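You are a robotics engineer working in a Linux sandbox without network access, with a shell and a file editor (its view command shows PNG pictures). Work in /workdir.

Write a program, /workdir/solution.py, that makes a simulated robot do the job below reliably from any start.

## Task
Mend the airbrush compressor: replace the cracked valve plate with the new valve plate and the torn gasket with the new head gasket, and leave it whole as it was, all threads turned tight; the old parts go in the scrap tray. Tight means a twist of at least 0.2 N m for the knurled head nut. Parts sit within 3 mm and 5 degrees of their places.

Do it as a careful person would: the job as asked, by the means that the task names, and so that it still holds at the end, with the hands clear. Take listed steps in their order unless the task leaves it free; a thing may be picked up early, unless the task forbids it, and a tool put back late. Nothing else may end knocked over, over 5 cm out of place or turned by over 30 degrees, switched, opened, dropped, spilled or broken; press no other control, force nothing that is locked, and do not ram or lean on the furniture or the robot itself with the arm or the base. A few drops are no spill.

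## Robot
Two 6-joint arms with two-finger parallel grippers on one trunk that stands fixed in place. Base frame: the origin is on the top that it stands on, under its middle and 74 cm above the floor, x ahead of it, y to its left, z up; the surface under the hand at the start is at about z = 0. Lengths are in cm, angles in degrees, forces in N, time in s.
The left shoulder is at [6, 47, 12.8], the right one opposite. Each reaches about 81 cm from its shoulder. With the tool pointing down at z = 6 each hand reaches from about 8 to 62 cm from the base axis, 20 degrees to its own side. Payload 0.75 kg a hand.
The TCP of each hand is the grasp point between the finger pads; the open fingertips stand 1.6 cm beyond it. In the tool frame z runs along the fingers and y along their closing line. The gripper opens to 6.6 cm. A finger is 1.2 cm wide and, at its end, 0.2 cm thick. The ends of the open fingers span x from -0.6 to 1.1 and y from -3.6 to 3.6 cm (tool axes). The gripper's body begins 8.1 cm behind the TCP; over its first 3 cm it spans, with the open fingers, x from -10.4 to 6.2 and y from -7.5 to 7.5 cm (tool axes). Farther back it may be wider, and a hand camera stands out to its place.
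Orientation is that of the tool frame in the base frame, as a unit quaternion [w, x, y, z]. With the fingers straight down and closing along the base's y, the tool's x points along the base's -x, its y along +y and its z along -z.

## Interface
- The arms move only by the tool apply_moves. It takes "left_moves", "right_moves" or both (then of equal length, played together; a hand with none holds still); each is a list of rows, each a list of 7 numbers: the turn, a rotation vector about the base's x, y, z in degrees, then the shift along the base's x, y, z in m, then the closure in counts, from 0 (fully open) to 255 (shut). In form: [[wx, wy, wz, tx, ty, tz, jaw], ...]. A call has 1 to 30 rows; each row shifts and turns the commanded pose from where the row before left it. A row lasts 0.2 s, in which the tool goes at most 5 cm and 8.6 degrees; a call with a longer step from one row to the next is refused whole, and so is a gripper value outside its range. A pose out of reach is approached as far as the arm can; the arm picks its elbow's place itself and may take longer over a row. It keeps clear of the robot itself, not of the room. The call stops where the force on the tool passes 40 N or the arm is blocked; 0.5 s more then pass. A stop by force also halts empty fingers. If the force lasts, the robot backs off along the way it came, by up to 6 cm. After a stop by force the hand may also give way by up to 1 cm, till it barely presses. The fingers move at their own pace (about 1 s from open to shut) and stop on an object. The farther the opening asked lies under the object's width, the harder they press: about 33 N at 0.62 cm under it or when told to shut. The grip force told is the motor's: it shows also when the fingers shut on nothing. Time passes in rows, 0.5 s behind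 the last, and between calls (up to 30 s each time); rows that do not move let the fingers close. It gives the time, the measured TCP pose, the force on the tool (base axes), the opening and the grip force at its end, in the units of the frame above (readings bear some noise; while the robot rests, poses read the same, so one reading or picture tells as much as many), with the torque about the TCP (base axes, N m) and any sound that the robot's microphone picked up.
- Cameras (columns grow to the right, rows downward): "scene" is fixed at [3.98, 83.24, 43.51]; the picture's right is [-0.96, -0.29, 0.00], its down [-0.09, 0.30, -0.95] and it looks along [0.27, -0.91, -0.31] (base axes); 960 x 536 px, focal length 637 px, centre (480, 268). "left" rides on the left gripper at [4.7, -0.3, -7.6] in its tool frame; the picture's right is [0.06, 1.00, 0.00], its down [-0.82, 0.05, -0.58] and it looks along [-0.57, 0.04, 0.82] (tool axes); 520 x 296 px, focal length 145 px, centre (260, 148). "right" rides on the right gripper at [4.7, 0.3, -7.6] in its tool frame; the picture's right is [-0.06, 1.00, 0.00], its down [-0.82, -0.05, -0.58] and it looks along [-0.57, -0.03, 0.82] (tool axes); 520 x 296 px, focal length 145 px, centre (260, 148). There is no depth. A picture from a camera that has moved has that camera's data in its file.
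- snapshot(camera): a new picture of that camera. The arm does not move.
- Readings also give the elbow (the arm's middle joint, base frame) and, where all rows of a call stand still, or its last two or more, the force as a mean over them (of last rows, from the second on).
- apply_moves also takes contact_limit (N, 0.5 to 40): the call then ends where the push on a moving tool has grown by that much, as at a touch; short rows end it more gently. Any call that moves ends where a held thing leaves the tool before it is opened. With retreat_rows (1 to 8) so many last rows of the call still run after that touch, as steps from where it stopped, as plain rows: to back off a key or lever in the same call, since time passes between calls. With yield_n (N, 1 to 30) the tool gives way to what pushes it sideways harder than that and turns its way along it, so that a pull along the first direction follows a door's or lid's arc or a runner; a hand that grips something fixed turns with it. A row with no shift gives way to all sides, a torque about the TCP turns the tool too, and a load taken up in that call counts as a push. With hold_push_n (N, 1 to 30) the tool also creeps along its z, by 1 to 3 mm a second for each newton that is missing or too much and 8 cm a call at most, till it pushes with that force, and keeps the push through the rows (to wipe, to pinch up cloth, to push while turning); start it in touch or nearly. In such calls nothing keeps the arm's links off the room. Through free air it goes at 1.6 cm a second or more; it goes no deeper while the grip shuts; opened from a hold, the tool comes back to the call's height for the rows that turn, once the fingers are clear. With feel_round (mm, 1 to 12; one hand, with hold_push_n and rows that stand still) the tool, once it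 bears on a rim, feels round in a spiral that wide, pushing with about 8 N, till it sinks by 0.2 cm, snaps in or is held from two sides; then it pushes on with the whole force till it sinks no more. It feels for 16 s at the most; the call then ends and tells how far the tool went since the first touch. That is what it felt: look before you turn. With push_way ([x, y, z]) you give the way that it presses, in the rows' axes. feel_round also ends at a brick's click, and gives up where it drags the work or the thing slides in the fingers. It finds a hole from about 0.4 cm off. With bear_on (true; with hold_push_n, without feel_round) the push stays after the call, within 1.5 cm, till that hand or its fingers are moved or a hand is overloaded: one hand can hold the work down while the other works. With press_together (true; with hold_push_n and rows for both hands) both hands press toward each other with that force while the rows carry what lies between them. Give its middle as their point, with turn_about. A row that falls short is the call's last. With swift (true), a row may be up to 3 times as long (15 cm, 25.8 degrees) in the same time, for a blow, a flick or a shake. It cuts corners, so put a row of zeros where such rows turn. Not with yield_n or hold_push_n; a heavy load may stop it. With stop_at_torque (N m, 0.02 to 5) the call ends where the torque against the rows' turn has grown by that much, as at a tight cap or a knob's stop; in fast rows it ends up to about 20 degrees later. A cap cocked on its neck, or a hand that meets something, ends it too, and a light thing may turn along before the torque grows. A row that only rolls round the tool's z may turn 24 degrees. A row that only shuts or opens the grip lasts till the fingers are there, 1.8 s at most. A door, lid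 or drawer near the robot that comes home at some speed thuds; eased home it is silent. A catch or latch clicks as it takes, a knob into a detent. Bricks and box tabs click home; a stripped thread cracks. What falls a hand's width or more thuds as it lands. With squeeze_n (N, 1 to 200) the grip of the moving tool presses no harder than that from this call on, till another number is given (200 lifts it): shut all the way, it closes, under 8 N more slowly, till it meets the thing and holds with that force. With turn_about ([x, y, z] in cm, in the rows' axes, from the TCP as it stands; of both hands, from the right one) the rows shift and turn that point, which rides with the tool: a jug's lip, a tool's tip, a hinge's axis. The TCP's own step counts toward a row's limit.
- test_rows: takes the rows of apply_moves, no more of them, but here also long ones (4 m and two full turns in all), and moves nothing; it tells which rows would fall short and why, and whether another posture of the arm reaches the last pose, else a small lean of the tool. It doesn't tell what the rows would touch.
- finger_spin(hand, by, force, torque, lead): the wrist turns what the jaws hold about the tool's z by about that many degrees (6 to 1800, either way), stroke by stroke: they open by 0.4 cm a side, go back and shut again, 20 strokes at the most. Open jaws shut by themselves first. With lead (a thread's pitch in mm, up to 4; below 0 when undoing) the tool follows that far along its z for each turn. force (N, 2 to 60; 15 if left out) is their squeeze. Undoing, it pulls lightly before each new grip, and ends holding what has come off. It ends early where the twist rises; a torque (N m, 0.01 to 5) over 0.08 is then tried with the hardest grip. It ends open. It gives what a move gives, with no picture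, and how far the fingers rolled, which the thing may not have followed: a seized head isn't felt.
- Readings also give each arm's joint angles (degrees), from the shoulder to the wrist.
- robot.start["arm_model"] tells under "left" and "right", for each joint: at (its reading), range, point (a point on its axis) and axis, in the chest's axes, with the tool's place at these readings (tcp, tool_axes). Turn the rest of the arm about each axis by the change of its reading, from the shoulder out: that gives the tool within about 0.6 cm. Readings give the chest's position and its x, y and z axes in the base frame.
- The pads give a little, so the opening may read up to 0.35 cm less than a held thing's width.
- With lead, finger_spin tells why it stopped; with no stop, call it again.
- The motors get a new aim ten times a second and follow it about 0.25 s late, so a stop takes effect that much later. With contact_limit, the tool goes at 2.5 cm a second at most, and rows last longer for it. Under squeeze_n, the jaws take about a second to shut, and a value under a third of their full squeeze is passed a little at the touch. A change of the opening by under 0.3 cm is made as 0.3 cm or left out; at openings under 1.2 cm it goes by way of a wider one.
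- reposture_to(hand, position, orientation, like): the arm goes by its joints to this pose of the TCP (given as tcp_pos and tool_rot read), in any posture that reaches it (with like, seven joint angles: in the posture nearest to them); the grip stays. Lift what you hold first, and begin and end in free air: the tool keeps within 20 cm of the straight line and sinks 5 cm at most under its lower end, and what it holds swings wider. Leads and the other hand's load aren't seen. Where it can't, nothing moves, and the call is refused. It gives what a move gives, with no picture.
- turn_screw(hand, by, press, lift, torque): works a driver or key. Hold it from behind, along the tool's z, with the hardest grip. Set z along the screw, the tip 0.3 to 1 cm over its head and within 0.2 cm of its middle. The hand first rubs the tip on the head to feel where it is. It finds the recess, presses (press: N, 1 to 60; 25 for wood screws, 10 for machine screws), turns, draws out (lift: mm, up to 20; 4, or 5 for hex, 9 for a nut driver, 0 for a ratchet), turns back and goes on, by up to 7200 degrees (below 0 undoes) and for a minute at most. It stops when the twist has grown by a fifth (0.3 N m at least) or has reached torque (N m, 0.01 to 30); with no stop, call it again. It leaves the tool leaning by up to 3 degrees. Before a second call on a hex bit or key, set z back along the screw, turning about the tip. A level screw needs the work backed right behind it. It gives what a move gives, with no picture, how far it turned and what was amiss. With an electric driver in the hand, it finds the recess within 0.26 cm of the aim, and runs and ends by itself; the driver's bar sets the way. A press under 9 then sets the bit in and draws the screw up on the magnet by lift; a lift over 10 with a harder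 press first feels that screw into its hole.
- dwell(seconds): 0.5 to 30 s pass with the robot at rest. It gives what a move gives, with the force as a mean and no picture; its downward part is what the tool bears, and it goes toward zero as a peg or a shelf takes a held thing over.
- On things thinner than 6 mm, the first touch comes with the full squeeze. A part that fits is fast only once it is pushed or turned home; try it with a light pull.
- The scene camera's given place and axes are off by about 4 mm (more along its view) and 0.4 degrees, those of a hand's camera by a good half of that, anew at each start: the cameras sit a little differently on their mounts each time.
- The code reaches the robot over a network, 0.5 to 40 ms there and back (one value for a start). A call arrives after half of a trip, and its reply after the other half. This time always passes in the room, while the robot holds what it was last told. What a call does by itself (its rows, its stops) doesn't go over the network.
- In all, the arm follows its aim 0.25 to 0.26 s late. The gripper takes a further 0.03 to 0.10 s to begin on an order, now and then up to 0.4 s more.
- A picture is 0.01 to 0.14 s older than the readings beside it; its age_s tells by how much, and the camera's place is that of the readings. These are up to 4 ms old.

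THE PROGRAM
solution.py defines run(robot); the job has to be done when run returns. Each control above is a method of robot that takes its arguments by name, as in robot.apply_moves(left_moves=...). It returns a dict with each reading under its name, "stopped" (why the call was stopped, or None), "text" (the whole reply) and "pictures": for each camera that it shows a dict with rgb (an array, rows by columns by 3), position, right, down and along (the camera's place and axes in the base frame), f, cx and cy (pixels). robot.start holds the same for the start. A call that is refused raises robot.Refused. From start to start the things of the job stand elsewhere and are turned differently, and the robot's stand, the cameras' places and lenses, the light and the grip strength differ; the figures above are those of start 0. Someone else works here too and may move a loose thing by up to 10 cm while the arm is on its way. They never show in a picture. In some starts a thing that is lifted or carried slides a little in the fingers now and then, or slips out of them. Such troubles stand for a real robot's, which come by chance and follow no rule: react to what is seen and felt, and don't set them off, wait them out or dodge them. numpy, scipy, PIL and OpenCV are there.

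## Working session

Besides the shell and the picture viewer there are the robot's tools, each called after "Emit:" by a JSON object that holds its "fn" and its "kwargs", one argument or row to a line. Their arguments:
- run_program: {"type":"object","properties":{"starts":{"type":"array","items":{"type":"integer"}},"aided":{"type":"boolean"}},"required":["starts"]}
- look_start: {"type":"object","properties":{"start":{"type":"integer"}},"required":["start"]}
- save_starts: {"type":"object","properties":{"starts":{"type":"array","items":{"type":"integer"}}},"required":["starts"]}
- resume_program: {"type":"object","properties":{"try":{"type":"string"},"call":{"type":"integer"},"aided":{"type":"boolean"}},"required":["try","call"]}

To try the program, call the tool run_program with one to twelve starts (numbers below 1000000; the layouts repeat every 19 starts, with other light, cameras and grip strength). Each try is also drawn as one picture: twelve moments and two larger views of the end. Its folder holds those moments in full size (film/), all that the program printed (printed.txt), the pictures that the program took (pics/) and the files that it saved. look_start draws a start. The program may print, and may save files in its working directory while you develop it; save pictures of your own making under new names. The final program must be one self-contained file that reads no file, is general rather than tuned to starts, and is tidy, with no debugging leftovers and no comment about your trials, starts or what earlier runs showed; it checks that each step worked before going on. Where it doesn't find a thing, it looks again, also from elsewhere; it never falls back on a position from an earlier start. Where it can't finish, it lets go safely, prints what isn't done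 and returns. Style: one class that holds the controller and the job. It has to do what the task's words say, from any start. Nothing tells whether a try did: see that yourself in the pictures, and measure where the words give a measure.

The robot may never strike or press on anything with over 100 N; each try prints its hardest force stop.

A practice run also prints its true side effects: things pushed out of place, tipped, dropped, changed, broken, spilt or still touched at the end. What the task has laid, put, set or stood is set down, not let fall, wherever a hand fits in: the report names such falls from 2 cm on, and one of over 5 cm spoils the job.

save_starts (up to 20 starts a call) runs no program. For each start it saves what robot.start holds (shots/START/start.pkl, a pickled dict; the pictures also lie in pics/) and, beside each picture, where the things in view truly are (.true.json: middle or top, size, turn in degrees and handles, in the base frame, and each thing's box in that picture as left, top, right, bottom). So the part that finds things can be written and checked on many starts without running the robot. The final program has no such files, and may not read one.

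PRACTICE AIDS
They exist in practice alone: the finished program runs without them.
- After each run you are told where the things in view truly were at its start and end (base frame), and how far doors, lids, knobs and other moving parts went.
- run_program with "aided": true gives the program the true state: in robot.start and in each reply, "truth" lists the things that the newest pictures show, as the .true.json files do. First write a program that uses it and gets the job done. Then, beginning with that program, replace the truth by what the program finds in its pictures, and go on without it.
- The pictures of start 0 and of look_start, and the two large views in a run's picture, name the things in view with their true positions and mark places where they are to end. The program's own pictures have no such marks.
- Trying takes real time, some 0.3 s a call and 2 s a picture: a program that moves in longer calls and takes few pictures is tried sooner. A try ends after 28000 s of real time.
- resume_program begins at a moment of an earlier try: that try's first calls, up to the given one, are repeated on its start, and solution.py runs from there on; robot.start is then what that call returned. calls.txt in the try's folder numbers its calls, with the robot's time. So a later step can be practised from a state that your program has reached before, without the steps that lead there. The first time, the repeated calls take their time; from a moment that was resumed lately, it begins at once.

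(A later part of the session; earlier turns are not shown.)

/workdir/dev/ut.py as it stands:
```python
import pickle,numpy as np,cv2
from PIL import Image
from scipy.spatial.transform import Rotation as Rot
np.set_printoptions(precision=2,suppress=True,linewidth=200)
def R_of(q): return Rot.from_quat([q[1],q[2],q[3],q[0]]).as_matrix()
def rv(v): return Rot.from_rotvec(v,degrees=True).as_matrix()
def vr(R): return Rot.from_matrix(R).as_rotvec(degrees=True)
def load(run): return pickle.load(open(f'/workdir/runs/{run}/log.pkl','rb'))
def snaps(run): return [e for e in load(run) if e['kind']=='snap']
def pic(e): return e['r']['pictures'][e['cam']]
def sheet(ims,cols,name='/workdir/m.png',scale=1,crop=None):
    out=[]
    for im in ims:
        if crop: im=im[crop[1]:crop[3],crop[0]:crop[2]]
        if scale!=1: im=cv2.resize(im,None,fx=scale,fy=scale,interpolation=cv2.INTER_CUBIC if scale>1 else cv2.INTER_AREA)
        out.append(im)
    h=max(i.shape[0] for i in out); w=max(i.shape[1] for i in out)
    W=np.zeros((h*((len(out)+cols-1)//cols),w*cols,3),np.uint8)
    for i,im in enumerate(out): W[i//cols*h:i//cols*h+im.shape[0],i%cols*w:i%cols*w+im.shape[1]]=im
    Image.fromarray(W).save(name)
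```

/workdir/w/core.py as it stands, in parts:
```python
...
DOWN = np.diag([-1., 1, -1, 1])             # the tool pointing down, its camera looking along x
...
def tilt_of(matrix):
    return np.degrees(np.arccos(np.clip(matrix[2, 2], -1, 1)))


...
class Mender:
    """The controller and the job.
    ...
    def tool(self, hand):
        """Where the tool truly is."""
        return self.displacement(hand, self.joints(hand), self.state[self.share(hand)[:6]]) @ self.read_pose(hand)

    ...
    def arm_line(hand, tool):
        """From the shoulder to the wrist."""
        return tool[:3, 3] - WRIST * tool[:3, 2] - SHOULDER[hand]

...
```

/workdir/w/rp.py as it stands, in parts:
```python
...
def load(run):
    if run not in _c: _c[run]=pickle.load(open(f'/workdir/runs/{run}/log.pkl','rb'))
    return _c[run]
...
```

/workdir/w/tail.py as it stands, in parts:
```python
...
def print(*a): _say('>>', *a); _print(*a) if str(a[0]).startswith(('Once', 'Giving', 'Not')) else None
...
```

```bash
cd /workdir/w; cat off.py | head -40; cat > zs.py <<'E'
import sys,glob,pickle,copy
from off import *
np.set_printoptions(precision=2,suppress=True,linewidth=250)
for d in sorted(sum((glob.glob('/workdir/runs/'+p) for p in sys.argv[1:]),[])):
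    try: D=pickle.load(open(d+'/log.pkl','rb'))
    except Exception: continue
    L=D['log']; M=D['marks']; ks=sorted(k for k in D['shots'] if k>0)
    for step in (1,2,15,16):
        if step not in M: continue
        a=M[step][0]; b=M[step+1][0] if step+1 in M else 1e9; out=[]
        for i,(n,k,kw,r) in enumerate(L):
            if not a<n<=b or k!='apply_moves': continue
            h='left' if 'left_moves' in kw else 'right'; rows=np.array(kw[h+'_moves'])
            if len(rows)==1 and rows[0,6]==255 and 'squeeze_n' in kw and r[h+'_tcp_pos'][2]>15:
                m=Mender.__new__(Mender); m.__dict__.update(D['shots'][max(k for k in ks if k<n)]['mem']); m.reading=r
                t=m.tool(h); out.append(t[2,3]); lean=tilt_of(t@DOWN); reach=norm(m.arm_line(h,t))
        if out: print(d[-11:],step,'lean %.1f reach %.1f'%(lean,reach),np.array(out))
E
python3 zs.py '030*' 025_start42 024_start23 024_start32
```

```text
import sys,pickle,json,time,importlib.util,numpy as np,cv2
from PIL import Image
np.set_printoptions(precision=2,suppress=True,linewidth=220)
sys.path.insert(0,'/workdir'); sys.path.insert(0,'/workdir/dev')
import core
from core import *
from ut import sheet
class Fake:
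    def __init__(s,start): s.start=pickle.load(open(f'/workdir/shots/{start%19}/start.pkl','rb'))
def overlay(m,pic,names,scale=2,crop=None):
    im=cv2.resize(pic['rgb'].astype('u1'),None,fx=scale,fy=scale,interpolation=cv2.INTER_CUBIC)
    for name in names:
        if name!='compressor' and name not in m.things: continue
        P=m.where(name); model=m.compressor_shapes() if name=='compressor' else [(c,s,l+P[2,3]) for c,s,l in m.part_shapes(name)]
        pts,px,n,i,o=m.edges(pic,model,inv(m.camera(pic))@P,m.scenery(pic,name))
        if not len(px): continue
        f,w=m.trace(pic,px,n,i,o,1.5); w=w/(1+(((px-f)*n).sum(1)/.45)**2)
        for u,k in zip(px,w): cv2.circle(im,tuple(((u+.5)*scale-.5).round().astype(int).tolist()),1,(255,0,255) if k>.3 else (255,255,0),-1)
    if crop: im=im[int(crop[1]*scale):int(crop[3]*scale),int(crop[0]*scale):int(crop[2]*scale)]
    return im
class Spy(Mender):
    def fit(s,*a):
        r=super().fit(*a); s.matches.append(round(r[0],2)); return r
    matches=[]
024_start23 1 lean 11.7 reach 57.4 [18.64 19.13 19.17 19.17 19.33 19.75 19.93 19.62 19.76]
024_start23 2 lean 7.9 reach 54.1 [18.66 18.94 19.14 19.21 19.4  19.47 19.66 19.66 19.8 ]
024_start32 1 lean 20.1 reach 57.1 [18.78 18.88 18.98 19.26 19.56 19.39 19.34 19.52 19.98 18.61 18.8  19.24 19.9  19.96 20.13 20.19 20.21 20.28 20.34 20.15 19.98 19.54 19.98 20.11 20.13 20.25 20.28 20.39 20.49 20.  ]
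024_start32 2 lean 4.2 reach 57.4 [18.62 19.45 19.56 19.62 19.73 19.61 19.94 20.   19.89]
025_start42 1 lean 12.0 reach 57.1 [18.71 18.96 18.91 18.74 19.3  19.42 19.03 18.93 19.71 19.4  19.57 19.96 19.06 19.72]
025_start42 2 lean 0.8 reach 56.8 [18.78 19.18 19.16 19.41 19.38 19.18 19.41 19.6  19.85]
025_start42 15 lean 5.0 reach 59.1 [19.05 19.14 19.08 19.05 18.93 18.84 18.72 18.73 18.73 18.73 18.73 18.73 18.73 18.73 18.61 18.61 18.61 18.6  18.6  18.59 18.59 18.59 18.59 18.59 18.59 18.6  18.59 18.59 18.59 18.59 18.59 18.58 18.58 18.58 18.58 18.58 18.58 18.57 18.57 18.58 18.56
 18.55 18.54 18.54 18.53 18.54 18.53 18.53 18.53 18.53 18.52 18.53 18.52 18.52 18.51 18.51 18.5  18.49 18.49 18.49 18.49 18.49 18.49 18.49 18.49 18.49 18.49 18.49 18.49 18.49]
025_start42 16 lean 0.2 reach 56.2 [19.41 19.46 18.91 ... 18.91 18.91 18.91]
030_start57 1 lean 0.6 reach 55.5 [18.69 18.82 18.95 19.17 19.26 19.54 19.6  19.68 19.92]
030_start57 2 lean 12.1 reach 54.1 [18.76 19.13 19.22 19.31 19.23 19.4  19.38 19.4  19.81]
030_start57 15 lean 0.3 reach 54.8 [19.05 19.07 19.34 19.19 19.1  18.99 18.92 18.92 18.92 18.92 18.92 18.92 18.92 18.92 18.59 18.6  18.59 18.59 18.59 18.59 18.6  18.6  18.6  18.59 18.59 18.59 18.59 18.57 18.57 18.57 18.57 18.57 18.57 18.57 18.57 18.57 18.57 18.57 18.57 18.57 18.56
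 18.56 18.55 18.55 18.55 18.55 18.55 18.55 18.54 18.54 18.54 18.54 18.53 18.53 18.53 18.53 18.53 18.53 18.53 18.53 18.53 18.54 18.54 18.54 18.54 18.54 18.54 18.54 18.54 18.54 18.54 18.54]
030_start57 16 lean 0.4 reach 58.0 [19.28 19.1  18.64 19.02 18.8  18.76 18.68 18.68 18.68 18.68 18.67 18.67 18.67 18.67 18.68 18.68 18.68 18.68 18.68 18.67 18.67 18.67 18.67 18.67 18.67 18.67 18.67 18.66 18.66 18.66 18.66 18.66 18.66 18.65 18.65 18.65 18.65 18.65 18.65 18.65 18.65
 18.65 18.61 18.61 18.61 18.61 18.61 18.61 18.6  18.6  18.6  18.6  18.6  18.6  18.59 18.59 18.59 18.59 18.59 18.59 18.58 18.58 18.58 18.58 18.58 18.58 18.57 18.57 18.77 18.76 18.76 18.76 18.76 18.76 18.76 18.76 18.75 18.75 18.75 18.75 18.77 18.77
 18.77 18.77 18.76 18.76 18.76 18.76 18.76 18.76 18.73 18.73 18.73 18.73 18.73 18.73 18.73 18.72 18.72 18.72 18.72 18.72 18.72 18.74 18.73 18.73 18.73 18.73 18.73 18.73 18.72 18.72 18.72 18.72 18.72 18.72 18.72 18.72 18.72 18.72 18.72 18.72 18.72
 18.72 18.72 18.71 18.71]
030_start58 1 lean 11.8 reach 52.6 [18.76 19.05 19.33 19.48 19.02 19.02 19.11 19.24 19.8 ]
030_start58 2 lean 8.5 reach 53.9 [18.65 18.66 18.69 18.66 18.88 18.95 19.06 19.16 19.91]
030_start58 15 lean 0.4 reach 56.2 [19.36 19.36 19.55 19.55 18.9  18.91 18.84 18.85 18.85 18.87 18.86 18.86 18.86 18.86 18.91 18.91 18.91 18.91 18.9  18.9  18.9  18.89 18.89 18.88 18.88 18.88 18.88 18.88 18.88 18.87 18.87 18.87 18.88 18.88 18.88 18.88 18.88 18.88 18.88 18.86 18.86
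 18.87 18.86 18.86 18.86 18.86 18.86 18.86 18.86 18.87 18.86 18.86 18.86 18.86 18.85 18.86 18.85 18.84 18.84 18.84 18.84 18.84 18.84 18.83 18.83 18.84 18.84 18.83 19.03 19.02 19.02 19.02 19.02 19.02 19.01 19.02 19.01 19.01 19.01 19.01 19.01 19.
 19.01 19.01 19.   19.   19.   19.   19.   19.   19.   19.   19.   19.   19.   19.   19.   19.   18.99 19.   18.99 18.99 18.99 18.99 18.99 18.99 18.98 18.98 18.98 18.98 18.98 18.98 18.97 18.97 18.98 18.97 18.97 18.97 18.97 18.97 18.97 18.98 18.98]
030_start58 16 lean 0.3 reach 50.8 [19.25 19.3  19.28 18.81 18.81 18.77 18.73 18.72 18.72 18.71 18.72 18.72 18.72 18.71 18.78 18.79 18.79 18.78 18.78 18.78 18.78 18.78 18.77 18.77 18.77 18.77 18.77 18.76 18.76 18.76 18.78 18.78 18.78 18.78 18.78 18.77 18.77 18.75 18.75 18.75 18.75
 18.75 18.75 18.74 18.75 18.75 18.75 18.75 18.75 18.74 18.74 18.74 18.74 18.74 18.73 18.73 18.73 18.71 18.71 18.71 18.71 18.7  18.7  18.7  18.73 18.73 18.73 18.73 18.77 18.77 18.77 18.77 18.77 18.78 18.77 18.77 18.77 18.77 18.77 18.77]
030_start59 1 lean 0.5 reach 57.1 [18.83 19.01 19.4  19.45 19.53 19.52 19.57 19.79 19.9 ]
030_start59 2 lean 12.4 reach 50.3 [18.48 18.62 18.73 19.5  18.74 18.82 18.89 19.02 19.73]
030_start59 15 lean 0.2 reach 56.4 [19.67 19.08 19.19 19.13 19.12 19.16 19.19 19.19 19.19 19.19 19.18 19.18 19.18 19.18 18.59 18.54 18.54 18.53 18.53 18.53 18.53 18.52 18.52 18.52 18.52 18.52 18.51 18.51 18.51 18.51 18.51 18.5  18.5  18.51 18.5  18.5  18.5  18.5  18.49 18.49 18.49
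 18.49 18.49 18.48 18.48 18.46 18.46 18.46 18.45 18.45 18.45 18.45 18.45 18.45 18.45 18.45 18.44 18.44 18.44 18.47 18.47 18.47 18.47 18.47 18.47 18.47 18.47 18.47 18.47]
030_start59 16 lean 0.4 reach 54.3 [19.77 19.01 19.16 19.21 19.17 19.14 19.09 19.09 19.09 19.09 19.09 19.09 19.09 19.09 19.01 19.01 19.   19.   19.   19.   19.   19.   18.99 18.99 18.99 18.99 18.99 18.98 18.98 18.98 18.98 18.98 18.98 18.97 18.97 18.97 18.97 18.97 18.97 18.97 18.97
 18.96 18.96 18.96 18.96 18.96 18.96 18.96 18.95 18.95 18.94 18.94 18.94 18.94 18.93 18.93 18.93 18.93 18.93 18.94 18.93 18.93 18.93 18.93 18.93 18.93 18.93 18.93 18.93 18.93 18.93 18.93]
030_start60 1 lean 0.4 reach 53.8 [18.56 18.77 18.94 19.08 19.17 19.2  19.27 19.42 19.61]
030_start60 2 lean 3.5 reach 57.0 [18.64 18.75 19.22 19.06 19.29 19.38 19.51 19.54 19.86]
030_start60 15 lean 0.9 reach 53.4 [19.28 19.12 19.04 19.01 18.95 18.86 18.78 18.78 18.78 18.78 18.78 18.78 18.78 18.78 18.88 18.88 18.88 18.87 18.86 18.86 18.88 18.87 18.87 18.87 18.87 18.87 18.86 18.86 18.86 18.86 18.86 18.86 18.85 18.85 18.85 18.85 18.85 18.84 18.84 18.85 18.85
 18.85 18.85 18.84 18.83 18.83 18.83 18.83 18.82 18.82 18.81 18.81 18.81 18.81 18.8  18.8  18.8  18.82 18.82 18.82 18.82 18.82 18.82 18.83 18.83 18.83 18.83 18.83 18.83 18.83 18.81 18.81 18.81 18.81 18.82]
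030_start60 16 lean 0.3 reach 58.0 [19.36 19.33 19.17 19.18 18.71 19.19 19.12 19.11 19.12 19.11 19.11 19.11 19.11 19.11 18.36 18.36 18.36 18.36 18.36 18.35 18.35 18.35 18.35 18.35 18.35 18.34 18.34 18.34 18.34 18.34 18.34 18.33 18.34 18.33 18.33 18.33 18.33 18.33 18.32 18.32 18.33
 18.32 18.32 18.32 18.32 18.32 18.32 18.32 18.32 18.32 18.32 18.31 18.31 18.31 18.31 18.31 18.31 18.31 18.3  18.3  18.3  18.3  18.3  18.3  18.3  18.3  18.3  18.3  19.04 19.04 19.04 19.03 19.04 19.04 19.04 19.04 19.04 19.04 19.04 19.04 19.03 19.04]
030_start61 1 lean 12.0 reach 57.2 [18.79 18.59 19.15 18.52 19.15 18.96 19.62 19.86 20.03]
030_start61 2 lean 1.2 reach 56.9 [18.83 19.14 19.25 19.34 19.54 19.64 18.83 18.95 19.75]
030_start62 1 lean 1.1 reach 57.0 [18.85 19.07 19.24 19.38 19.48 19.56 19.63 19.77 19.71]
030_start62 2 lean 12.2 reach 54.7 [18.69 18.96 19.09 19.53 19.51 19.4  19.37 19.46 19.8 ]
030_start62 15 lean 0.2 reach 56.1 [19.36 19.25 19.55 18.62 19.65 19.09 19.05 19.05 19.04 19.04 19.04 19.02 19.02 19.02 18.96 18.96 18.95 18.95 18.94 18.94 18.94 18.93 18.93 18.94 18.94 18.94 18.93 18.93 18.93 18.93 18.93 18.93 18.93 18.93 18.93 18.93 18.92 18.91 18.91 18.91 18.91
 18.91 18.91 18.91 18.91 18.91 18.91 18.9  18.9  18.9  18.9  18.9  18.9  18.9  18.9  18.9  18.9  18.9  18.89 18.89 18.89 18.89 18.89 18.89 18.88 18.88 18.88 18.88 18.73 18.73 18.73 18.73 18.73 18.73 18.73 18.73 18.73 18.73 18.73 18.73 18.73 18.73
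 18.73 18.73]
030_start62 16 lean 0.7 reach 58.6 [19.63 18.89 18.87 19.58 18.83 19.28 19.19 19.18 19.18 19.18 19.18 19.18 19.18 19.17 18.85 18.85 18.85 18.85 18.85 18.85 18.84 18.84 18.84 18.84 18.84 18.84 18.84 18.83 18.83 18.83 18.83 18.82 18.82 18.82 18.82 18.8  18.79 18.8  18.79 18.79 18.79
 18.8  18.8  18.8  18.79 18.79 18.79 18.79 18.79 18.79 18.79 18.79 18.79 18.79 18.79 18.79 18.8  18.8  18.8  18.8  18.79 18.79 18.79 18.79 18.78 18.78 18.78 18.78 18.77 18.77 18.77 18.77 18.43 18.42 18.43 18.43 18.43]
030_start63 1 lean 3.9 reach 57.8 [18.76 18.79 19.15 19.36 19.5  19.32 19.6  19.7  19.79]
030_start63 2 lean 0.4 reach 55.3 [18.62 18.97 19.09 19.21 19.38 19.49 19.59 19.65 19.78]
030_start63 15 lean 0.3 reach 58.5 [19.89 18.94 18.86 18.94 19.   18.94 18.89 18.89 18.89 18.89 18.87 18.87 18.87 18.87 18.99 19.   18.98 18.99 18.99 18.99 18.99 18.99 18.98 18.98 18.97 18.98 18.98 18.97 18.97 18.97 18.98 18.97 18.97 18.97 18.97 18.97 18.96 18.96 18.96 18.96 18.96
 18.96 18.95 18.95 18.95 18.95 18.94 18.94 18.95 18.95 18.95 18.93 18.93 18.93 18.93 18.93 18.92 18.93 18.92 18.92 18.92 18.92 18.92 18.92 18.92 18.92 18.92 18.92 18.92 18.92 18.92 18.92 18.92 18.92 18.92]
030_start63 16 lean 0.4 reach 54.5 [19.44 19.46 19.35 19.16 19.02 18.95 18.86 18.87 18.86 18.84 18.84 18.84 18.84 18.84 18.92 18.92 18.92 18.92 18.92 18.92 18.91 18.91 18.91 18.91 18.91 18.91 18.91 18.91 18.91 18.91 18.91 18.9  18.91 18.9  18.9  18.9  18.9  18.89 18.89 18.89 18.89
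 18.89 18.88 18.88 18.87 18.87 18.87 18.87 18.87 18.87 18.86 18.86 18.86 18.86 18.86 18.86 18.86 18.85 18.85 18.85 18.85 18.85 18.85 18.84 18.84 18.84 18.84 18.84 18.58 18.58 18.57 18.57 18.57 18.57 18.54 18.55 18.55 18.55 18.55 18.55 18.55 18.55
 18.55]
030_start64 1 lean 12.3 reach 57.2 [18.77 18.9  19.02 19.2  19.26 19.38 19.5  19.55 19.88]
030_start64 2 lean 0.7 reach 55.2 [18.73 18.92 19.1  19.28 19.39 19.49 19.56 19.71 19.85]
030_start64 15 lean 0.7 reach 53.5 [19.28 19.52 18.89 18.93 19.19 18.73 18.69 18.68 18.68 18.68 18.68 18.68 18.68 18.67 19.1  19.1  19.1  19.1  19.1  19.1  19.1  19.1  19.1  19.09 19.1  19.08 19.08 19.08 19.08 19.07 19.11 19.11 19.1  19.1  19.08 19.08 19.07 19.07 19.07 19.06 19.05
 19.05 19.05 19.05 19.05 19.04 19.04 19.04 19.04 19.04 19.04 19.07 19.07 19.07 19.07 19.04 19.04 19.05 19.05 19.03 19.03 19.03 19.03 19.03 19.03 19.03 19.03 19.03 19.03 19.03 19.03 19.03 19.03 19.03 19.03 19.03]
030_start64 16 lean 0.0 reach 54.5 [19.39 19.49 19.38 19.32 19.13 18.93 18.87 18.87 18.87 18.86 18.86 18.86 18.85 18.85 18.84 18.84 18.84 18.83 18.83 18.83 18.83 18.83 18.82 18.82 18.82 18.82 18.82 18.83 18.83 18.82 18.82 18.82 18.82 18.82 18.82 18.82 18.82 18.82 18.82 18.82 18.82
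 18.82 18.81 18.81 18.81 18.81 18.81 18.81 18.81 18.8  18.8  18.8  18.8  18.8  18.8  18.79 18.79 18.78 18.78 18.78 18.78 18.78 18.77 18.77 18.77 18.77 18.77 18.77 18.77 18.77 18.77 18.77 18.77 18.77]
030_start65 1 lean 7.8 reach 52.5 [18.47 18.64 18.83 19.13 19.23 19.29 19.59 19.63 19.79]
030_start65 2 lean 12.1 reach 50.4 [18.69 18.73 19.04 19.13 19.21 19.33 19.33 19.51 20.  ]
030_start65 15 lean 0.8 reach 54.9 [19.42 19.56 18.89 19.47 19.04 18.75 18.68 18.68 18.67 18.67 18.67 18.67 18.67 18.67 19.03 19.03 19.03 19.03 19.03 19.02 19.03 19.03 19.03 19.03 19.03 19.02 19.01 19.01 19.01 19.01 19.01 19.01 19.03 19.02 19.02 19.02 19.02 19.02 19.01 19.01 19.
 19.   19.   19.01 19.01 19.01 19.01 19.01 18.97 18.97 18.97 18.97 18.97 18.96 18.98 18.98 18.98 18.98 18.98 18.96 18.96 18.96 18.96 18.96 18.96 18.96 18.95 18.95 18.95 18.96 18.95 18.96 18.96 18.96]
030_start65 16 lean 0.2 reach 53.9 [19.21 19.17 19.54 18.68 19.23 18.87 18.83 18.83 18.83 18.83 18.83 18.82 18.82 18.82 18.86 18.85 18.85 18.85 18.85 18.85 18.85 18.84 18.84 18.84 18.84 18.84 18.84 18.84 18.84 18.84 18.84 18.84 18.84 18.84 18.83 18.83 18.83 18.83 18.84 18.84 18.84
 18.84 18.83 18.83 18.83 18.83 18.83 18.83 18.83 18.83 18.82 18.82 18.82 18.79 18.79 18.79 18.79 18.79 18.78 18.78 18.78 18.78 18.78 18.78 18.78 18.78 18.78 18.78 18.78 18.78 18.78 18.78 18.78 18.78]
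030_start70 1 lean 4.0 reach 57.2 [18.09 18.85 19.35 19.22 19.11 19.29 19.29 19.   19.16 18.77]
030_start72 1 lean 3.8 reach 50.4 [18.82 18.81 18.83 18.9  18.95 19.03 19.11 19.2  19.79]
030_start72 2 lean 0.4 reach 56.8 [18.75 18.74 19.41 19.08 19.15 19.21 19.4  19.5  19.79]
030_start72 15 lean 0.2 reach 51.4 [19.25 19.48 18.76 19.4  18.79 19.18 19.13 19.13 19.13 19.12 19.12 19.12 19.12 19.12 18.85 18.85 18.85 18.85 18.85 18.84 18.83 18.83 18.83 18.83 18.83 18.83 18.83 18.82 18.82 18.82 18.82 18.82 18.82 18.82 18.82 18.82 18.81 18.81 18.81 18.81 18.81
 18.81 18.81 18.8  18.81 18.81 18.81 18.81 18.81 18.81 18.8  18.8  18.79 18.79 18.79 18.79 18.82 18.82 18.82 18.82 18.82 18.81 18.81 18.81 18.81 18.8  18.8  18.8  18.8  19.02 19.01 19.   19.   19.   19.   19.   19.   19.  ]
030_start72 16 lean 0.3 reach 56.3 [19.38 19.25 19.56 19.21 19.13 18.98 18.9  18.9  18.9  18.9  18.89 18.89 18.9  18.9  18.93 18.92 18.92 18.92 18.91 18.85 18.85 18.85 18.84 18.85 18.85 18.84 18.89 18.89 18.89 18.89 18.89 18.88 18.88 18.88 18.88 18.88 18.88 18.88 18.87 18.87 18.87
 18.87 18.86 18.86 18.86 18.86 18.86 18.85 18.86 18.85 18.85 18.85 18.85 18.84 18.84 18.84 18.84 18.86 18.86 18.86 18.86 18.86 18.86 18.86 18.86 18.86 18.84 18.84 18.84 18.85]
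030_start75 1 lean 8.1 reach 53.0 [18.57 18.88 19.02 19.11 19.21 19.28 19.4  19.49 19.85]
030_start75 2 lean 3.8 reach 53.4 [18.73 18.84 19.05 19.23 19.42 19.53 19.53 19.66 19.65]
030_start75 15 lean 0.9 reach 50.4 [19.33 19.31 18.85 19.41 18.89 19.05 19.   19.   19.   18.99 18.99 18.99 18.99 18.98 18.99 18.98 18.98 18.98 18.96 18.96 18.95 18.95 18.95 18.98 18.98 18.98 18.97 18.95 18.95 18.94 18.94 18.96 18.96 18.95 18.95 18.96 18.96 18.95 18.95 18.95 18.93
 18.92 18.92 18.91 18.91 18.91 18.91 18.92 18.93 18.92 18.92 18.92 18.92 18.94 18.94 18.94 18.93 18.93 18.91 18.91 18.91 18.91 18.9  18.9  18.91 18.91 18.9  18.9  18.91 18.91 18.91 18.91 18.91 18.9  18.9  18.89 18.9 ]
030_start75 16 lean 0.6 reach 54.3 [19.12 19.7  19.22 19.06 19.04 19.06 19.07 19.06 19.06 19.05 19.05 19.05 19.05 19.04 18.73 18.74 18.74 18.75 18.74 18.73 18.73 18.74 18.73 18.73 18.73 18.74 18.76 18.95 18.95 18.96 19.05 19.09 19.08 19.08 19.08 19.08 19.08 19.07 19.07 19.08 19.11
 19.11 19.1  19.1  19.09 19.09 19.08 19.08 19.08 19.08 19.08 19.08 19.07 19.07 19.07 19.07 18.84 18.84 18.75 18.74 18.74 18.73 18.73 18.73 18.73 18.73 18.73 18.73 18.8  18.81 18.78 18.79 18.78 18.79 18.8  18.81 18.81 18.82 18.87 18.93 19.06 19.07
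 19.07 19.07 19.06 19.06 19.02 19.02 19.   19.01 19.02 19.02 19.02 19.02 19.01 19.01 19.01 19.02 19.02 19.02 19.02 19.01 18.97 18.94 18.94 18.94 18.94 18.94 18.93 18.93 18.92 18.92 18.92 18.92 18.92 18.92 18.91 18.9  18.79 18.78 18.78 18.78 18.9
 18.9  18.89 18.9  18.9  18.9  18.9  18.92 18.92 18.93 18.95 18.95 18.95 18.95 18.95 18.96 18.95 18.96 18.96 18.96 18.99 19.   19.   19.03 19.04 19.04 19.04 19.04 19.04 19.04 19.04 19.04 19.04 19.04 19.04 19.05 19.05 19.04 19.04 19.04 19.04 18.98
 18.98 18.97 18.96 18.9  18.89 18.89 18.89 18.87 18.88 18.88 18.89 18.89 18.72 18.72 18.73 18.73 18.74 19.03 19.04 19.04 19.04 19.04 19.04 19.04 19.05 19.06 19.06 19.08 19.08 19.07 19.06 19.07 19.06 19.06 19.07 19.1  19.11 19.11 19.12 19.12 19.13
 19.12 19.12 19.12 19.12 19.12 19.12 19.12 19.12 19.12 19.12 19.12 19.12 19.12 19.11 19.11 19.03 19.02 18.9  18.85 18.85 18.85 18.86 18.86 18.87 18.87 18.84 18.85 18.84 18.84 18.85 18.85 18.86 18.85 18.85 18.86 18.86 18.87 18.88 18.9  18.9  18.91
 18.91 18.93 18.93 18.94 18.94 18.96 19.01 19.02 19.02 19.02 19.02 19.02 19.01 19.02 19.02 19.02 19.02 19.02 19.01 19.02 19.02 19.02 19.02 19.01 19.02 19.01 18.92 18.93 18.87 18.85 18.85 18.85 18.85 18.85 18.86 18.87 18.87 18.87 19.29 19.24 19.76
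 18.99 19.28 18.78 18.84 18.81 18.79 18.79 18.8  18.8  18.79 18.79 18.79 18.62 18.62 18.62 18.62 18.62 18.62 18.61 18.6  18.6  18.6  18.6  18.6  18.6  18.6  18.6  18.59 18.59 18.59 18.59 18.59 18.59 18.59 18.58 18.58 18.58 18.58 18.58 18.58 18.58
 18.58 18.58 18.58 18.58 18.58 18.58 18.58 18.58 18.58 18.58 18.58 18.57 18.57 18.57 18.58 18.58 18.57 18.57 18.57 18.57 18.56 18.56 18.56 18.56 18.56 18.64 18.63 18.63 18.64 18.64 18.64 18.64 18.64 18.64 18.65 18.64 18.64 18.64 18.64]
```

```bash
cd /workdir/w; sed -n '/STEP 9 /,$p' ../runs/030_start61/trace.txt | head -120 | cut -c1-210
```

```text
STEP 9 fit the valve plate call 523 time 639.6
 route valve plate fit left park lean 8 to [13.5  0.5  0. ] -60 tip 0 cpu 0.1
  travel 524 right [ 30.   -44.18  28.     0.     0.     0.  ] miss [0.09 0.01 0.16] [-0.12 -0.02  0.29]
  travel 526 left [ 27.24  22.05   7.17   7.96  -1.92 -52.74] miss [-0.21  0.43  0.17] [-0.12 -0.08  0.48]
  sight 527 valve plate table True 0.84 1 chg [ 0.3   0.39  0.52  0.11 -0.02  0.62] ERR [ 0.64  0.25 -0.08] true [28.2, 21.4, 2.0] yaw -103.0 tilt 0
  lower 534 calls 7 until 1.70 got 1.75 miss [ 0.1  -0.08] [-0.57 -0.7   0.2 ] F [1.7, 0.1, 2.4]
  sight 535 valve plate table True 0.88 1 chg [-0.02 -0.05 -0.04  0.32 -0.32  0.39] ERR [ 0.59  0.28 -0.12] true [28.2, 21.4, 2.0] yaw -103.0 tilt 0
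  lower 540 calls 5 until -0.00 got -0.06 miss [-0.08 -0.02] [ 0.13 -0.09 -0.32] F [1.0, -1.6, 2.3]
  shut 541 valve plate 4.9 33.3
  lift 545 calls 4 True [-0.07  0.05  1.74] F [0.9, 1.0, -5.2]
  sight 546 valve plate left True 0.86 1 chg [-0.01  0.09  0.03  0.22 -0.05  0.12] ERR [ 0.65  0.24 -0.05] true [28.1, 21.5, 3.7] yaw -102.0 tilt 1
  travel 547 left [13.53  0.29  5.06  6.85  4.19 20.72] miss [ 0.04 -0.17  0.81] [-0.77 -0.18  0.  ]
  sight 548 valve plate left True 0.85 1 chg [ 0.01 -0.01  0.03 -0.04 -0.07  0.03] ERR [0.15 0.72 0.04] true [14.3, -0.4, 4.7] yaw -61.0 tilt 1
  lower 554 calls 6 until -1.00 got 0.88 miss [ 0.05 -0.07] [ 0.08 -0.17  0.22] F [2.1, -5.0, 5.7]
>> Once more: something is in the way of the valve plate.
 route valve plate park left park lean 8 to [13.5 17.   0. ] -60 tip 0 cpu 0.0
  travel 555 left [13.53 16.81  5.03  6.92  4.21 16.06] miss [-0.14 -0.04  0.11] [ 0.07  0.18 -0.07]
  sight 556 valve plate left True 0.85 1 chg [ 0.04 -0.03 -0.    0.14  0.05  0.09] ERR [ 0.52  0.74 -0.09] true [14.0, 16.2, 4.1] yaw -61.0 tilt 1
  lower 562 calls 6 until -1.00 got 0.63 miss [0.05 0.08] [-0.18 -0.13  0.01] F [1.2, 2.1, 6.6]
  settle 566 calls 3 [-0.63 -0.3 ] [0.08 0.07] dz -0.01
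  lift 570 calls 4 True [ 0.04 -0.    2.09] F [0.0, 0.7, -4.0]
  sight 571 valve plate table True 0.87 1 chg [-0.07 -0.18 -0.74  0.51  0.2  -0.62] ERR [ 0.54  0.77 -0.1 ] true [14.0, 16.3, 0.4] yaw -61.0 tilt 0
STEP 9 fit the valve plate call 571 time 688.3
 route valve plate fit left park lean 0 to [24.  5.  0.] -90 tip 0 cpu 0.1
  travel 572 left [13.36 17.03  7.1   0.43 -0.34 15.81] miss [ 0.14 -0.09  0.05] [0.26 0.26 0.16]
  sight 573 valve plate table True 0.84 1 chg [ 0.04  0.02 -0.15  0.01  0.06  0.07] ERR [ 0.58  0.74 -0.25] true [14.0, 16.3, 0.4] yaw -61.0 tilt 0
  lower 580 calls 7 until 1.70 got 1.65 miss [-0.04  0.02] [-0.21 -0.2  -0.15] F [-1.0, -1.4, 2.2]
  sight 581 valve plate table True 0.86 1 chg [ 0.11 -0.   -0.03  0.13 -0.02  0.11] ERR [ 0.63  0.64 -0.28] true [14.0, 16.3, 0.4] yaw -61.0 tilt 0
  lower 584 calls 3 until -0.00 got 0.74 miss [ 0.09 -0.01] [-0.21 -0.15 -0.31] F [1.6, 0.4, 10.4]
>> Once more: the valve plate is not free for the fingers.
  travel 585 left [15.37 18.82 26.    0.    0.    0.  ] miss [-0.21  0.18 -0.46] [0.87 0.14 0.3 ]
  travel 587 left [ 15.37  18.82  26.     0.     0.   120.  ] miss [-0.18  0.17 -0.35] [ 0.68  0.15 -0.86]
  travel 590 left [  15.37   18.82   26.      0.      0.   -120.  ] miss [-0.04  0.06 -0.24] [ 0.31 -0.09  0.53]
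  travel 592 left [15.36 19.11 14.    0.    0.    0.  ] miss [ 0.07 -0.11 11.48] [ 0.02 -0.04 -0.72]
  travel 594 left [15.36 19.11 14.    0.    0.   70.  ] miss [-0.   -0.04 11.32] [-0.02  0.07 -0.72]
  travel 596 left [ 15.36  19.11  14.     0.     0.   -70.  ] miss [-0.02  0.04 11.29] [0.24 0.11 0.76]
  identify 597 valve plate True 0.85 guess [12.96 17.21  0.  ] table tilt 1 axis -165 ERR [ 0.39  0.8  -0.32] true [14.0, 16.3, 0.4] yaw -61.0 tilt 0
STEP 9 fit the valve plate call 597 time 728.0
 route valve plate fit left park lean 16 to [13.5  0.5  0. ] -60 tip 0 cpu 0.1
  travel 598 left [13.37 16.74  7.2  14.16  6.95 16.12] miss [ 0.24 -0.11  0.47] [-0.95 -0.49 -0.09]
  sight 599 valve plate table True 0.82 1 chg [ 0.02  0.13  0.15  0.08  0.32 -0.31] ERR [ 0.5   0.85 -0.17] true [14.0, 16.3, 0.4] yaw -61.0 tilt 0
  lower 607 calls 8 until 1.70 got 1.61 miss [-0.01 -0.06] [-0.29 -0.3  -0.38] F [-0.4, -1.0, 2.1]
  sight 608 valve plate table True 0.88 1 chg [ 0.06 -0.02  0.13 -0.1   0.19  0.2 ] ERR [ 0.52  0.79 -0.03] true [14.0, 16.3, 0.4] yaw -61.0 tilt 0
  lower 612 calls 4 until -0.00 got 0.56 miss [-0.01  0.02] [ 0.09 -0.13 -0.37] F [-0.3, 0.5, 5.9]
  shut 613 valve plate 4.92 33.3
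  lift 617 calls 4 True [0.08 0.05 1.86] F [1.7, 0.7, -5.2]
  sight 618 valve plate left True 0.86 1 chg [ 0.04  0.07  0.01  0.29  0.23 -0.39] ERR [ 0.52  0.79 -0.06] true [14.4, 16.5, 2.3] yaw -61.0 tilt 1
  travel 619 left [13.63  0.16  5.75 13.47  8.23 21.1 ] miss [0.34 0.21 0.15] [-0.21  0.1   0.03]
  sight 620 valve plate left True 0.85 1 chg [ 0.    0.02  0.    0.03 -0.16 -0.03] ERR [0.06 0.73 0.25] true [14.7, 0.0, 3.8] yaw -61.0 tilt 1
  lower 630 calls 10 until -1.00 got 0.22 miss [-0.04  0.05] [0.33 0.03 0.02] F [-2.0, 11.0, 0.4]
  lift 636 calls 5 True [ 0.07 -0.13  2.31] F [0.2, 1.2, -3.7]
  sight 637 valve plate table True 0.85 1 chg [-0.03 -0.01  0.05  0.35  0.32 -0.09] ERR [0.13 0.81 0.28] true [14.2, -0.2, 0.4] yaw -61.0 tilt 0
 route valve plate fit right fit lean 4 to [38.27 -5.88 11.8 ] -95 tip 0 cpu 0.0
  travel 638 left [30.   44.18 28.    0.    0.    0.  ] miss [-0.06 -0.11 -0.13] [0.22 0.16 0.26]
  travel 640 right [13.47  0.5   7.14  3.92  1.86 38.88] miss [0.11 0.01 0.93] [ 0.57 -0.25 -0.53]
  sight 641 valve plate table True 0.8 1 chg [ 0.64 -0.33 -0.33  0.14 -0.38  0.07] ERR [ 0.15  0.1  -0.06] true [14.2, -0.2, 0.4] yaw -61.0 tilt 0
  lower 648 calls 7 until 1.70 got 1.67 miss [ 0.   -0.11] [-0.07 -0.03  0.22] F [-0.7, -2.2, 1.1]
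  sight 649 valve plate table True 0.79 1 chg [-0.09 -0.01  0.05 -0.12 -0.64  0.14] ERR [ 0.09  0.18 -0.01] true [14.2, -0.2, 0.4] yaw -61.0 tilt 0
  lower 655 calls 6 until -0.00 got 0.06 miss [-0.02 -0.02] [ 0.29 -0.11  0.05] F [0.0, 1.3, 3.1]
  shut 656 valve plate 4.9 32.2
  lift 660 calls 4 True [-0.    0.16  1.49] F [0.9, 3.9, -3.5]
  sight 661 valve plate right True 0.77 1 chg [-0.05 -0.02 -0.02 -0.21 -0.19  0.02] ERR [ 0.1   0.13 -0.04] true [14.1, 0.0, 1.9] yaw -61.0 tilt 0
  travel 662 right [38.27 -6.07 22.54  4.13 -0.58 33.17] miss [-0.11 -0.27  0.53] [-0.15 -0.03  0.44]
  sight 663 valve plate right True 0.74 1 chg [ 0.06  0.   -0.02  0.31  0.16 -0.04] ERR [0.04 0.11 0.01] true [38.9, -6.7, 21.8] yaw -96.0 tilt 0
  sight 663 compressor  True 0.62 1 chg [-0.  0.  0.  0.  0.  0.] off [-0.29 -0.83  0.93]
  lower 667 calls 4 until 8.20 got 7.38 miss [-0.02 -0.03] [-0.77  0.72 -0.18] F [0.9, 0.6, -2.7]
  sight 668 valve plate right True 0.79 1 chg [ 0.11  0.05  0.05 -0.19  0.16  0.12] ERR [ 0.07 -0.01  0.03] true [39.0, -6.4, 19.6] yaw -96.0 tilt 1
  sight 668 compressor  True 0.64 1 chg [ 0. -0.  0.  0.  0.  0.] off [-0.29 -0.83  0.93]
  lower 668 calls 0 until 7.65 got 7.45 miss [ 0.01 -0.07] [-0.48  0.84  0.02] F [0.9, 0.6, -2.7]
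  sight 669 valve plate right True 0.74 1 chg [ 0.    0.04 -0.03  0.21 -0.15 -0.01] ERR [0.09 0.15 0.02] true [39.0, -6.5, 19.6] yaw -96.0 tilt 1
  sight 669 compressor  True 0.61 1 chg [-0.  0.  0.  0.  0.  0.] off [-0.29 -0.83  0.93]
  settle 671 calls 2 [ 0.02 -0.11] [ 0.03 -0.05] dz 0.31
  lower 677 calls 6 until 6.50 got 6.38 miss [ 0.   -0.07] [-0.43  0.54 -0.04] F [10.7, 11.9, 2.8]
  sight 678 valve plate right True 0.78 1 chg [-0.12 -0.1  -0.01 -0.   -0.01 -0.12] ERR [-0.03  0.19 -0.03] true [39.0, -6.4, 18.6] yaw -96.0 tilt 1
  lower 696 calls 18 until -1.00 got 0.04 miss [-0.12  0.02] [ 0.55 -0.57 -0.13] F [1.8, 1.8, -8.8]
  settle 699 calls 2 [-0.35 -0.2 ] [ 0.03 -0.05] dz 0.81
  lift 703 calls 4 True [0.04 0.03 2.72] F [-6.9, -9.1, -3.4]
  sight 704 compressor  True 0.61 1 chg [ 0.01 -0.01  0.    0.    0.   -0.01] off [-0.28 -0.84  0.92]
  sight 704 valve plate compressor True 0.75 1 chg [ 0.02 -0.04  0.04 -0.27 -0.29 -0.03] ERR [0.04 0.13 0.04] true [39.0, -6.4, 12.2] yaw -96.0 tilt 0
>> Done: fit the valve plate.
STEP 10 fit the head gasket call 704 time 834.2
 route head gasket fit left park lean 8 to [13.5  0.5  0. ] -60 tip 0 cpu 0.1
  travel 705 right [ 30.   -44.18  28.     0.     0.     0.  ] miss [ 0.26  0.18 -0.24] [-0.24 -0.15  0.24]
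  travel 707 left [ 36.29  19.58   7.02   7.82  -1.72 -60.04] miss [0.   0.33 0.47] [-0.21 -0.11  0.6 ]
  sight 708 head gasket table True 0.78 1 chg [-0.01  0.54  0.28  0.12 -0.22  0.73] ERR [0.58 0.   0.01] true [37.5, 19.3, 1.9] yaw -103.0 tilt 0
  lower 715 calls 7 until 1.40 got 1.43 miss [0.   0.03] [-0.43 -0.28  0.04] F [2.2, -0.6, 1.6]
  sight 716 head gasket table True 0.79 1 chg [ 0.02  0.01  0.01  0.1  -0.16  0.06] ERR [ 0.58 -0.02  0.02] true [37.5, 19.3, 1.9] yaw -103.0 tilt 0
  lower 720 calls 4 until -0.00 got -0.00 miss [-0.06 -0.03] [ 0.25  0.15 -0.18] F [-0.9, 1.7, 1.3]
  shut 721 head gasket 5.68 32.7
  lift 725 calls 4 True [ 0.13 -0.11  1.65] F [2.4, -2.6, -2.6]
  sight 726 head gasket left True 0.73 1 chg [-0.01  0.03  0.04  0.13  0.    0.23] ERR [ 0.5  -0.03  0.12] true [37.7, 19.2, 3.5] yaw -102.0 tilt 0
  travel 727 left [13.59  0.28  4.97  7.14  4.23 20.53] miss [ 0.17 -0.05  0.85] [-0.95 -0.28 -0.04]
  sight 728 head gasket left True 0.67 7 chg [ 0.07  0.01 -0.07  0.38 -0.14 -0.04] ERR [0.13 0.7  0.03] true [14.5, -0.3, 4.5] yaw -61.0 tilt 1
  lower 734 calls 6 until -1.00 got 0.91 miss [ 0.01 -0.1 ] [-0.16  0.13  0.05] F [-0.2, -2.9, 7.7]
>> Once more: something is in the way of the head gasket.
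 route head gasket park left park lean 8 to [15. 17.  0.] -15 tip 0 cpu 0.0
  travel 735 left [15.15 16.93  5.04  1.72  8.28 57.89] miss [-0.12 -0.05  0.13] [ 0.06 -0.27 -0.74]
  sight 736 head gasket left True 0.64 7 chg [-0.03  0.01  0.04 -0.07 -0.01  0.08] ERR [ 0.33  0.68 -0.18] true [15.7, 16.3, 4.1] yaw -17.0 tilt 1
  lower 742 calls 6 until -1.00 got 0.70 miss [-0.   -0.01] [-0.35 -0.19  0.24] F [-0.2, -1.6, 8.9]
  lift 747 calls 4 True [-0.06  0.18  1.82] F [-0.5, 0.8, -4.3]
  sight 748 head gasket table True 0.75 1 chg [-0.02  0.09 -0.9   0.28 -0.37 -0.79] ERR [ 0.39  0.68 -0.24] true [15.8, 16.4, 0.3] yaw -16.0 tilt 0
STEP 10 fit the head gasket call 748 time 882.3
 route head gasket fit left park lean 0 to [24.  5.  0.] -90 tip 0 cpu 0.1
  travel 749 left [15.   17.07  6.95  0.17 -0.43 57.78] miss [ 0.01 -0.03 -0.02] [-0.03  0.06 -0.21]
  sight 750 head gasket table True 0.71 1 chg [ 0.12  0.08 -0.08  0.16 -0.24  0.02] ERR [ 0.53  0.72 -0.32] true [15.8, 16.4, 0.3] yaw -16.0 tilt 0
  lower 758 calls 8 until 1.40 got 1.35 miss [0.04 0.01] [-0.09  0.09  0.11] F [0.3, 0.2, 2.8]
  sight 759 head gasket table True 0.73 1 chg [ 0.05 -0.07  0.03  0.16  0.13  0.13] ERR [ 0.55  0.64 -0.3 ] true [15.8, 16.4, 0.3] yaw -16.0 tilt 0
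  lower 761 calls 2 until -0.00 got 0.90 miss [-0.01  0.03] [-0.1  0.1  0.3] F [1.8, -0.4, 10.6]
>> Once more: the head gasket is not free for the fingers.
  travel 762 left [15.37 18.93 26.    0.    0.    0.  ] miss [-0.19  0.17 -0.41] [0.94 0.24 0.08]
  travel 764 left [ 15.37  18.93  26.     0.     0.   120.  ] miss [-0.16  0.12 -0.28] [ 0.57  0.1  -0.41]
  travel 767 left [  15.37   18.93   26.      0.      0.   -120.  ] miss [-0.04  0.11 -0.2 ] [0.32 0.02 0.58]
  travel 769 left [15.36 19.28 14.    0.    0.    0.  ] miss [-0.1  -0.15 11.45] [ 0.02 -0.05 -0.65]
  travel 771 left [15.36 19.28 14.    0.    0.   70.  ] miss [-0.01 -0.15 11.35] [-0.13 -0.04 -0.71]
  travel 773 left [ 15.36  19.28  14.     0.     0.   -70.  ] miss [ 0.02 -0.04 11.11] [ 0.06 -0.07  0.54]
  identify 774 head gasket True 0.69 guess [14.99 17.39  0.  ] astray tilt 6 axis -116 ERR [ 0.44  0.75 -0.53] true [15.8, 16.5, 0.3] yaw -17.0 tilt 0
STEP 10 fit the head gasket call 774 time 922.0
 route head gasket fit left park lean 0 to [13.5 17.   0. ] -16 tip 0 cpu 0.0
  travel 775 left [  15.     17.13    6.94    5.58   -2.67 -122.35] miss [ 0.03 -0.15  0.45] [-0.96 -0.05 -0.22]
  sight 776 head gasket astray True 0.7 4 chg [ 0.29 -0.08  0.15 -1.5   1.2  -0.07] ERR [ 0.69  0.59 -0.39] true [15.8, 16.5, 0.3] yaw -17.0 tilt 0
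```

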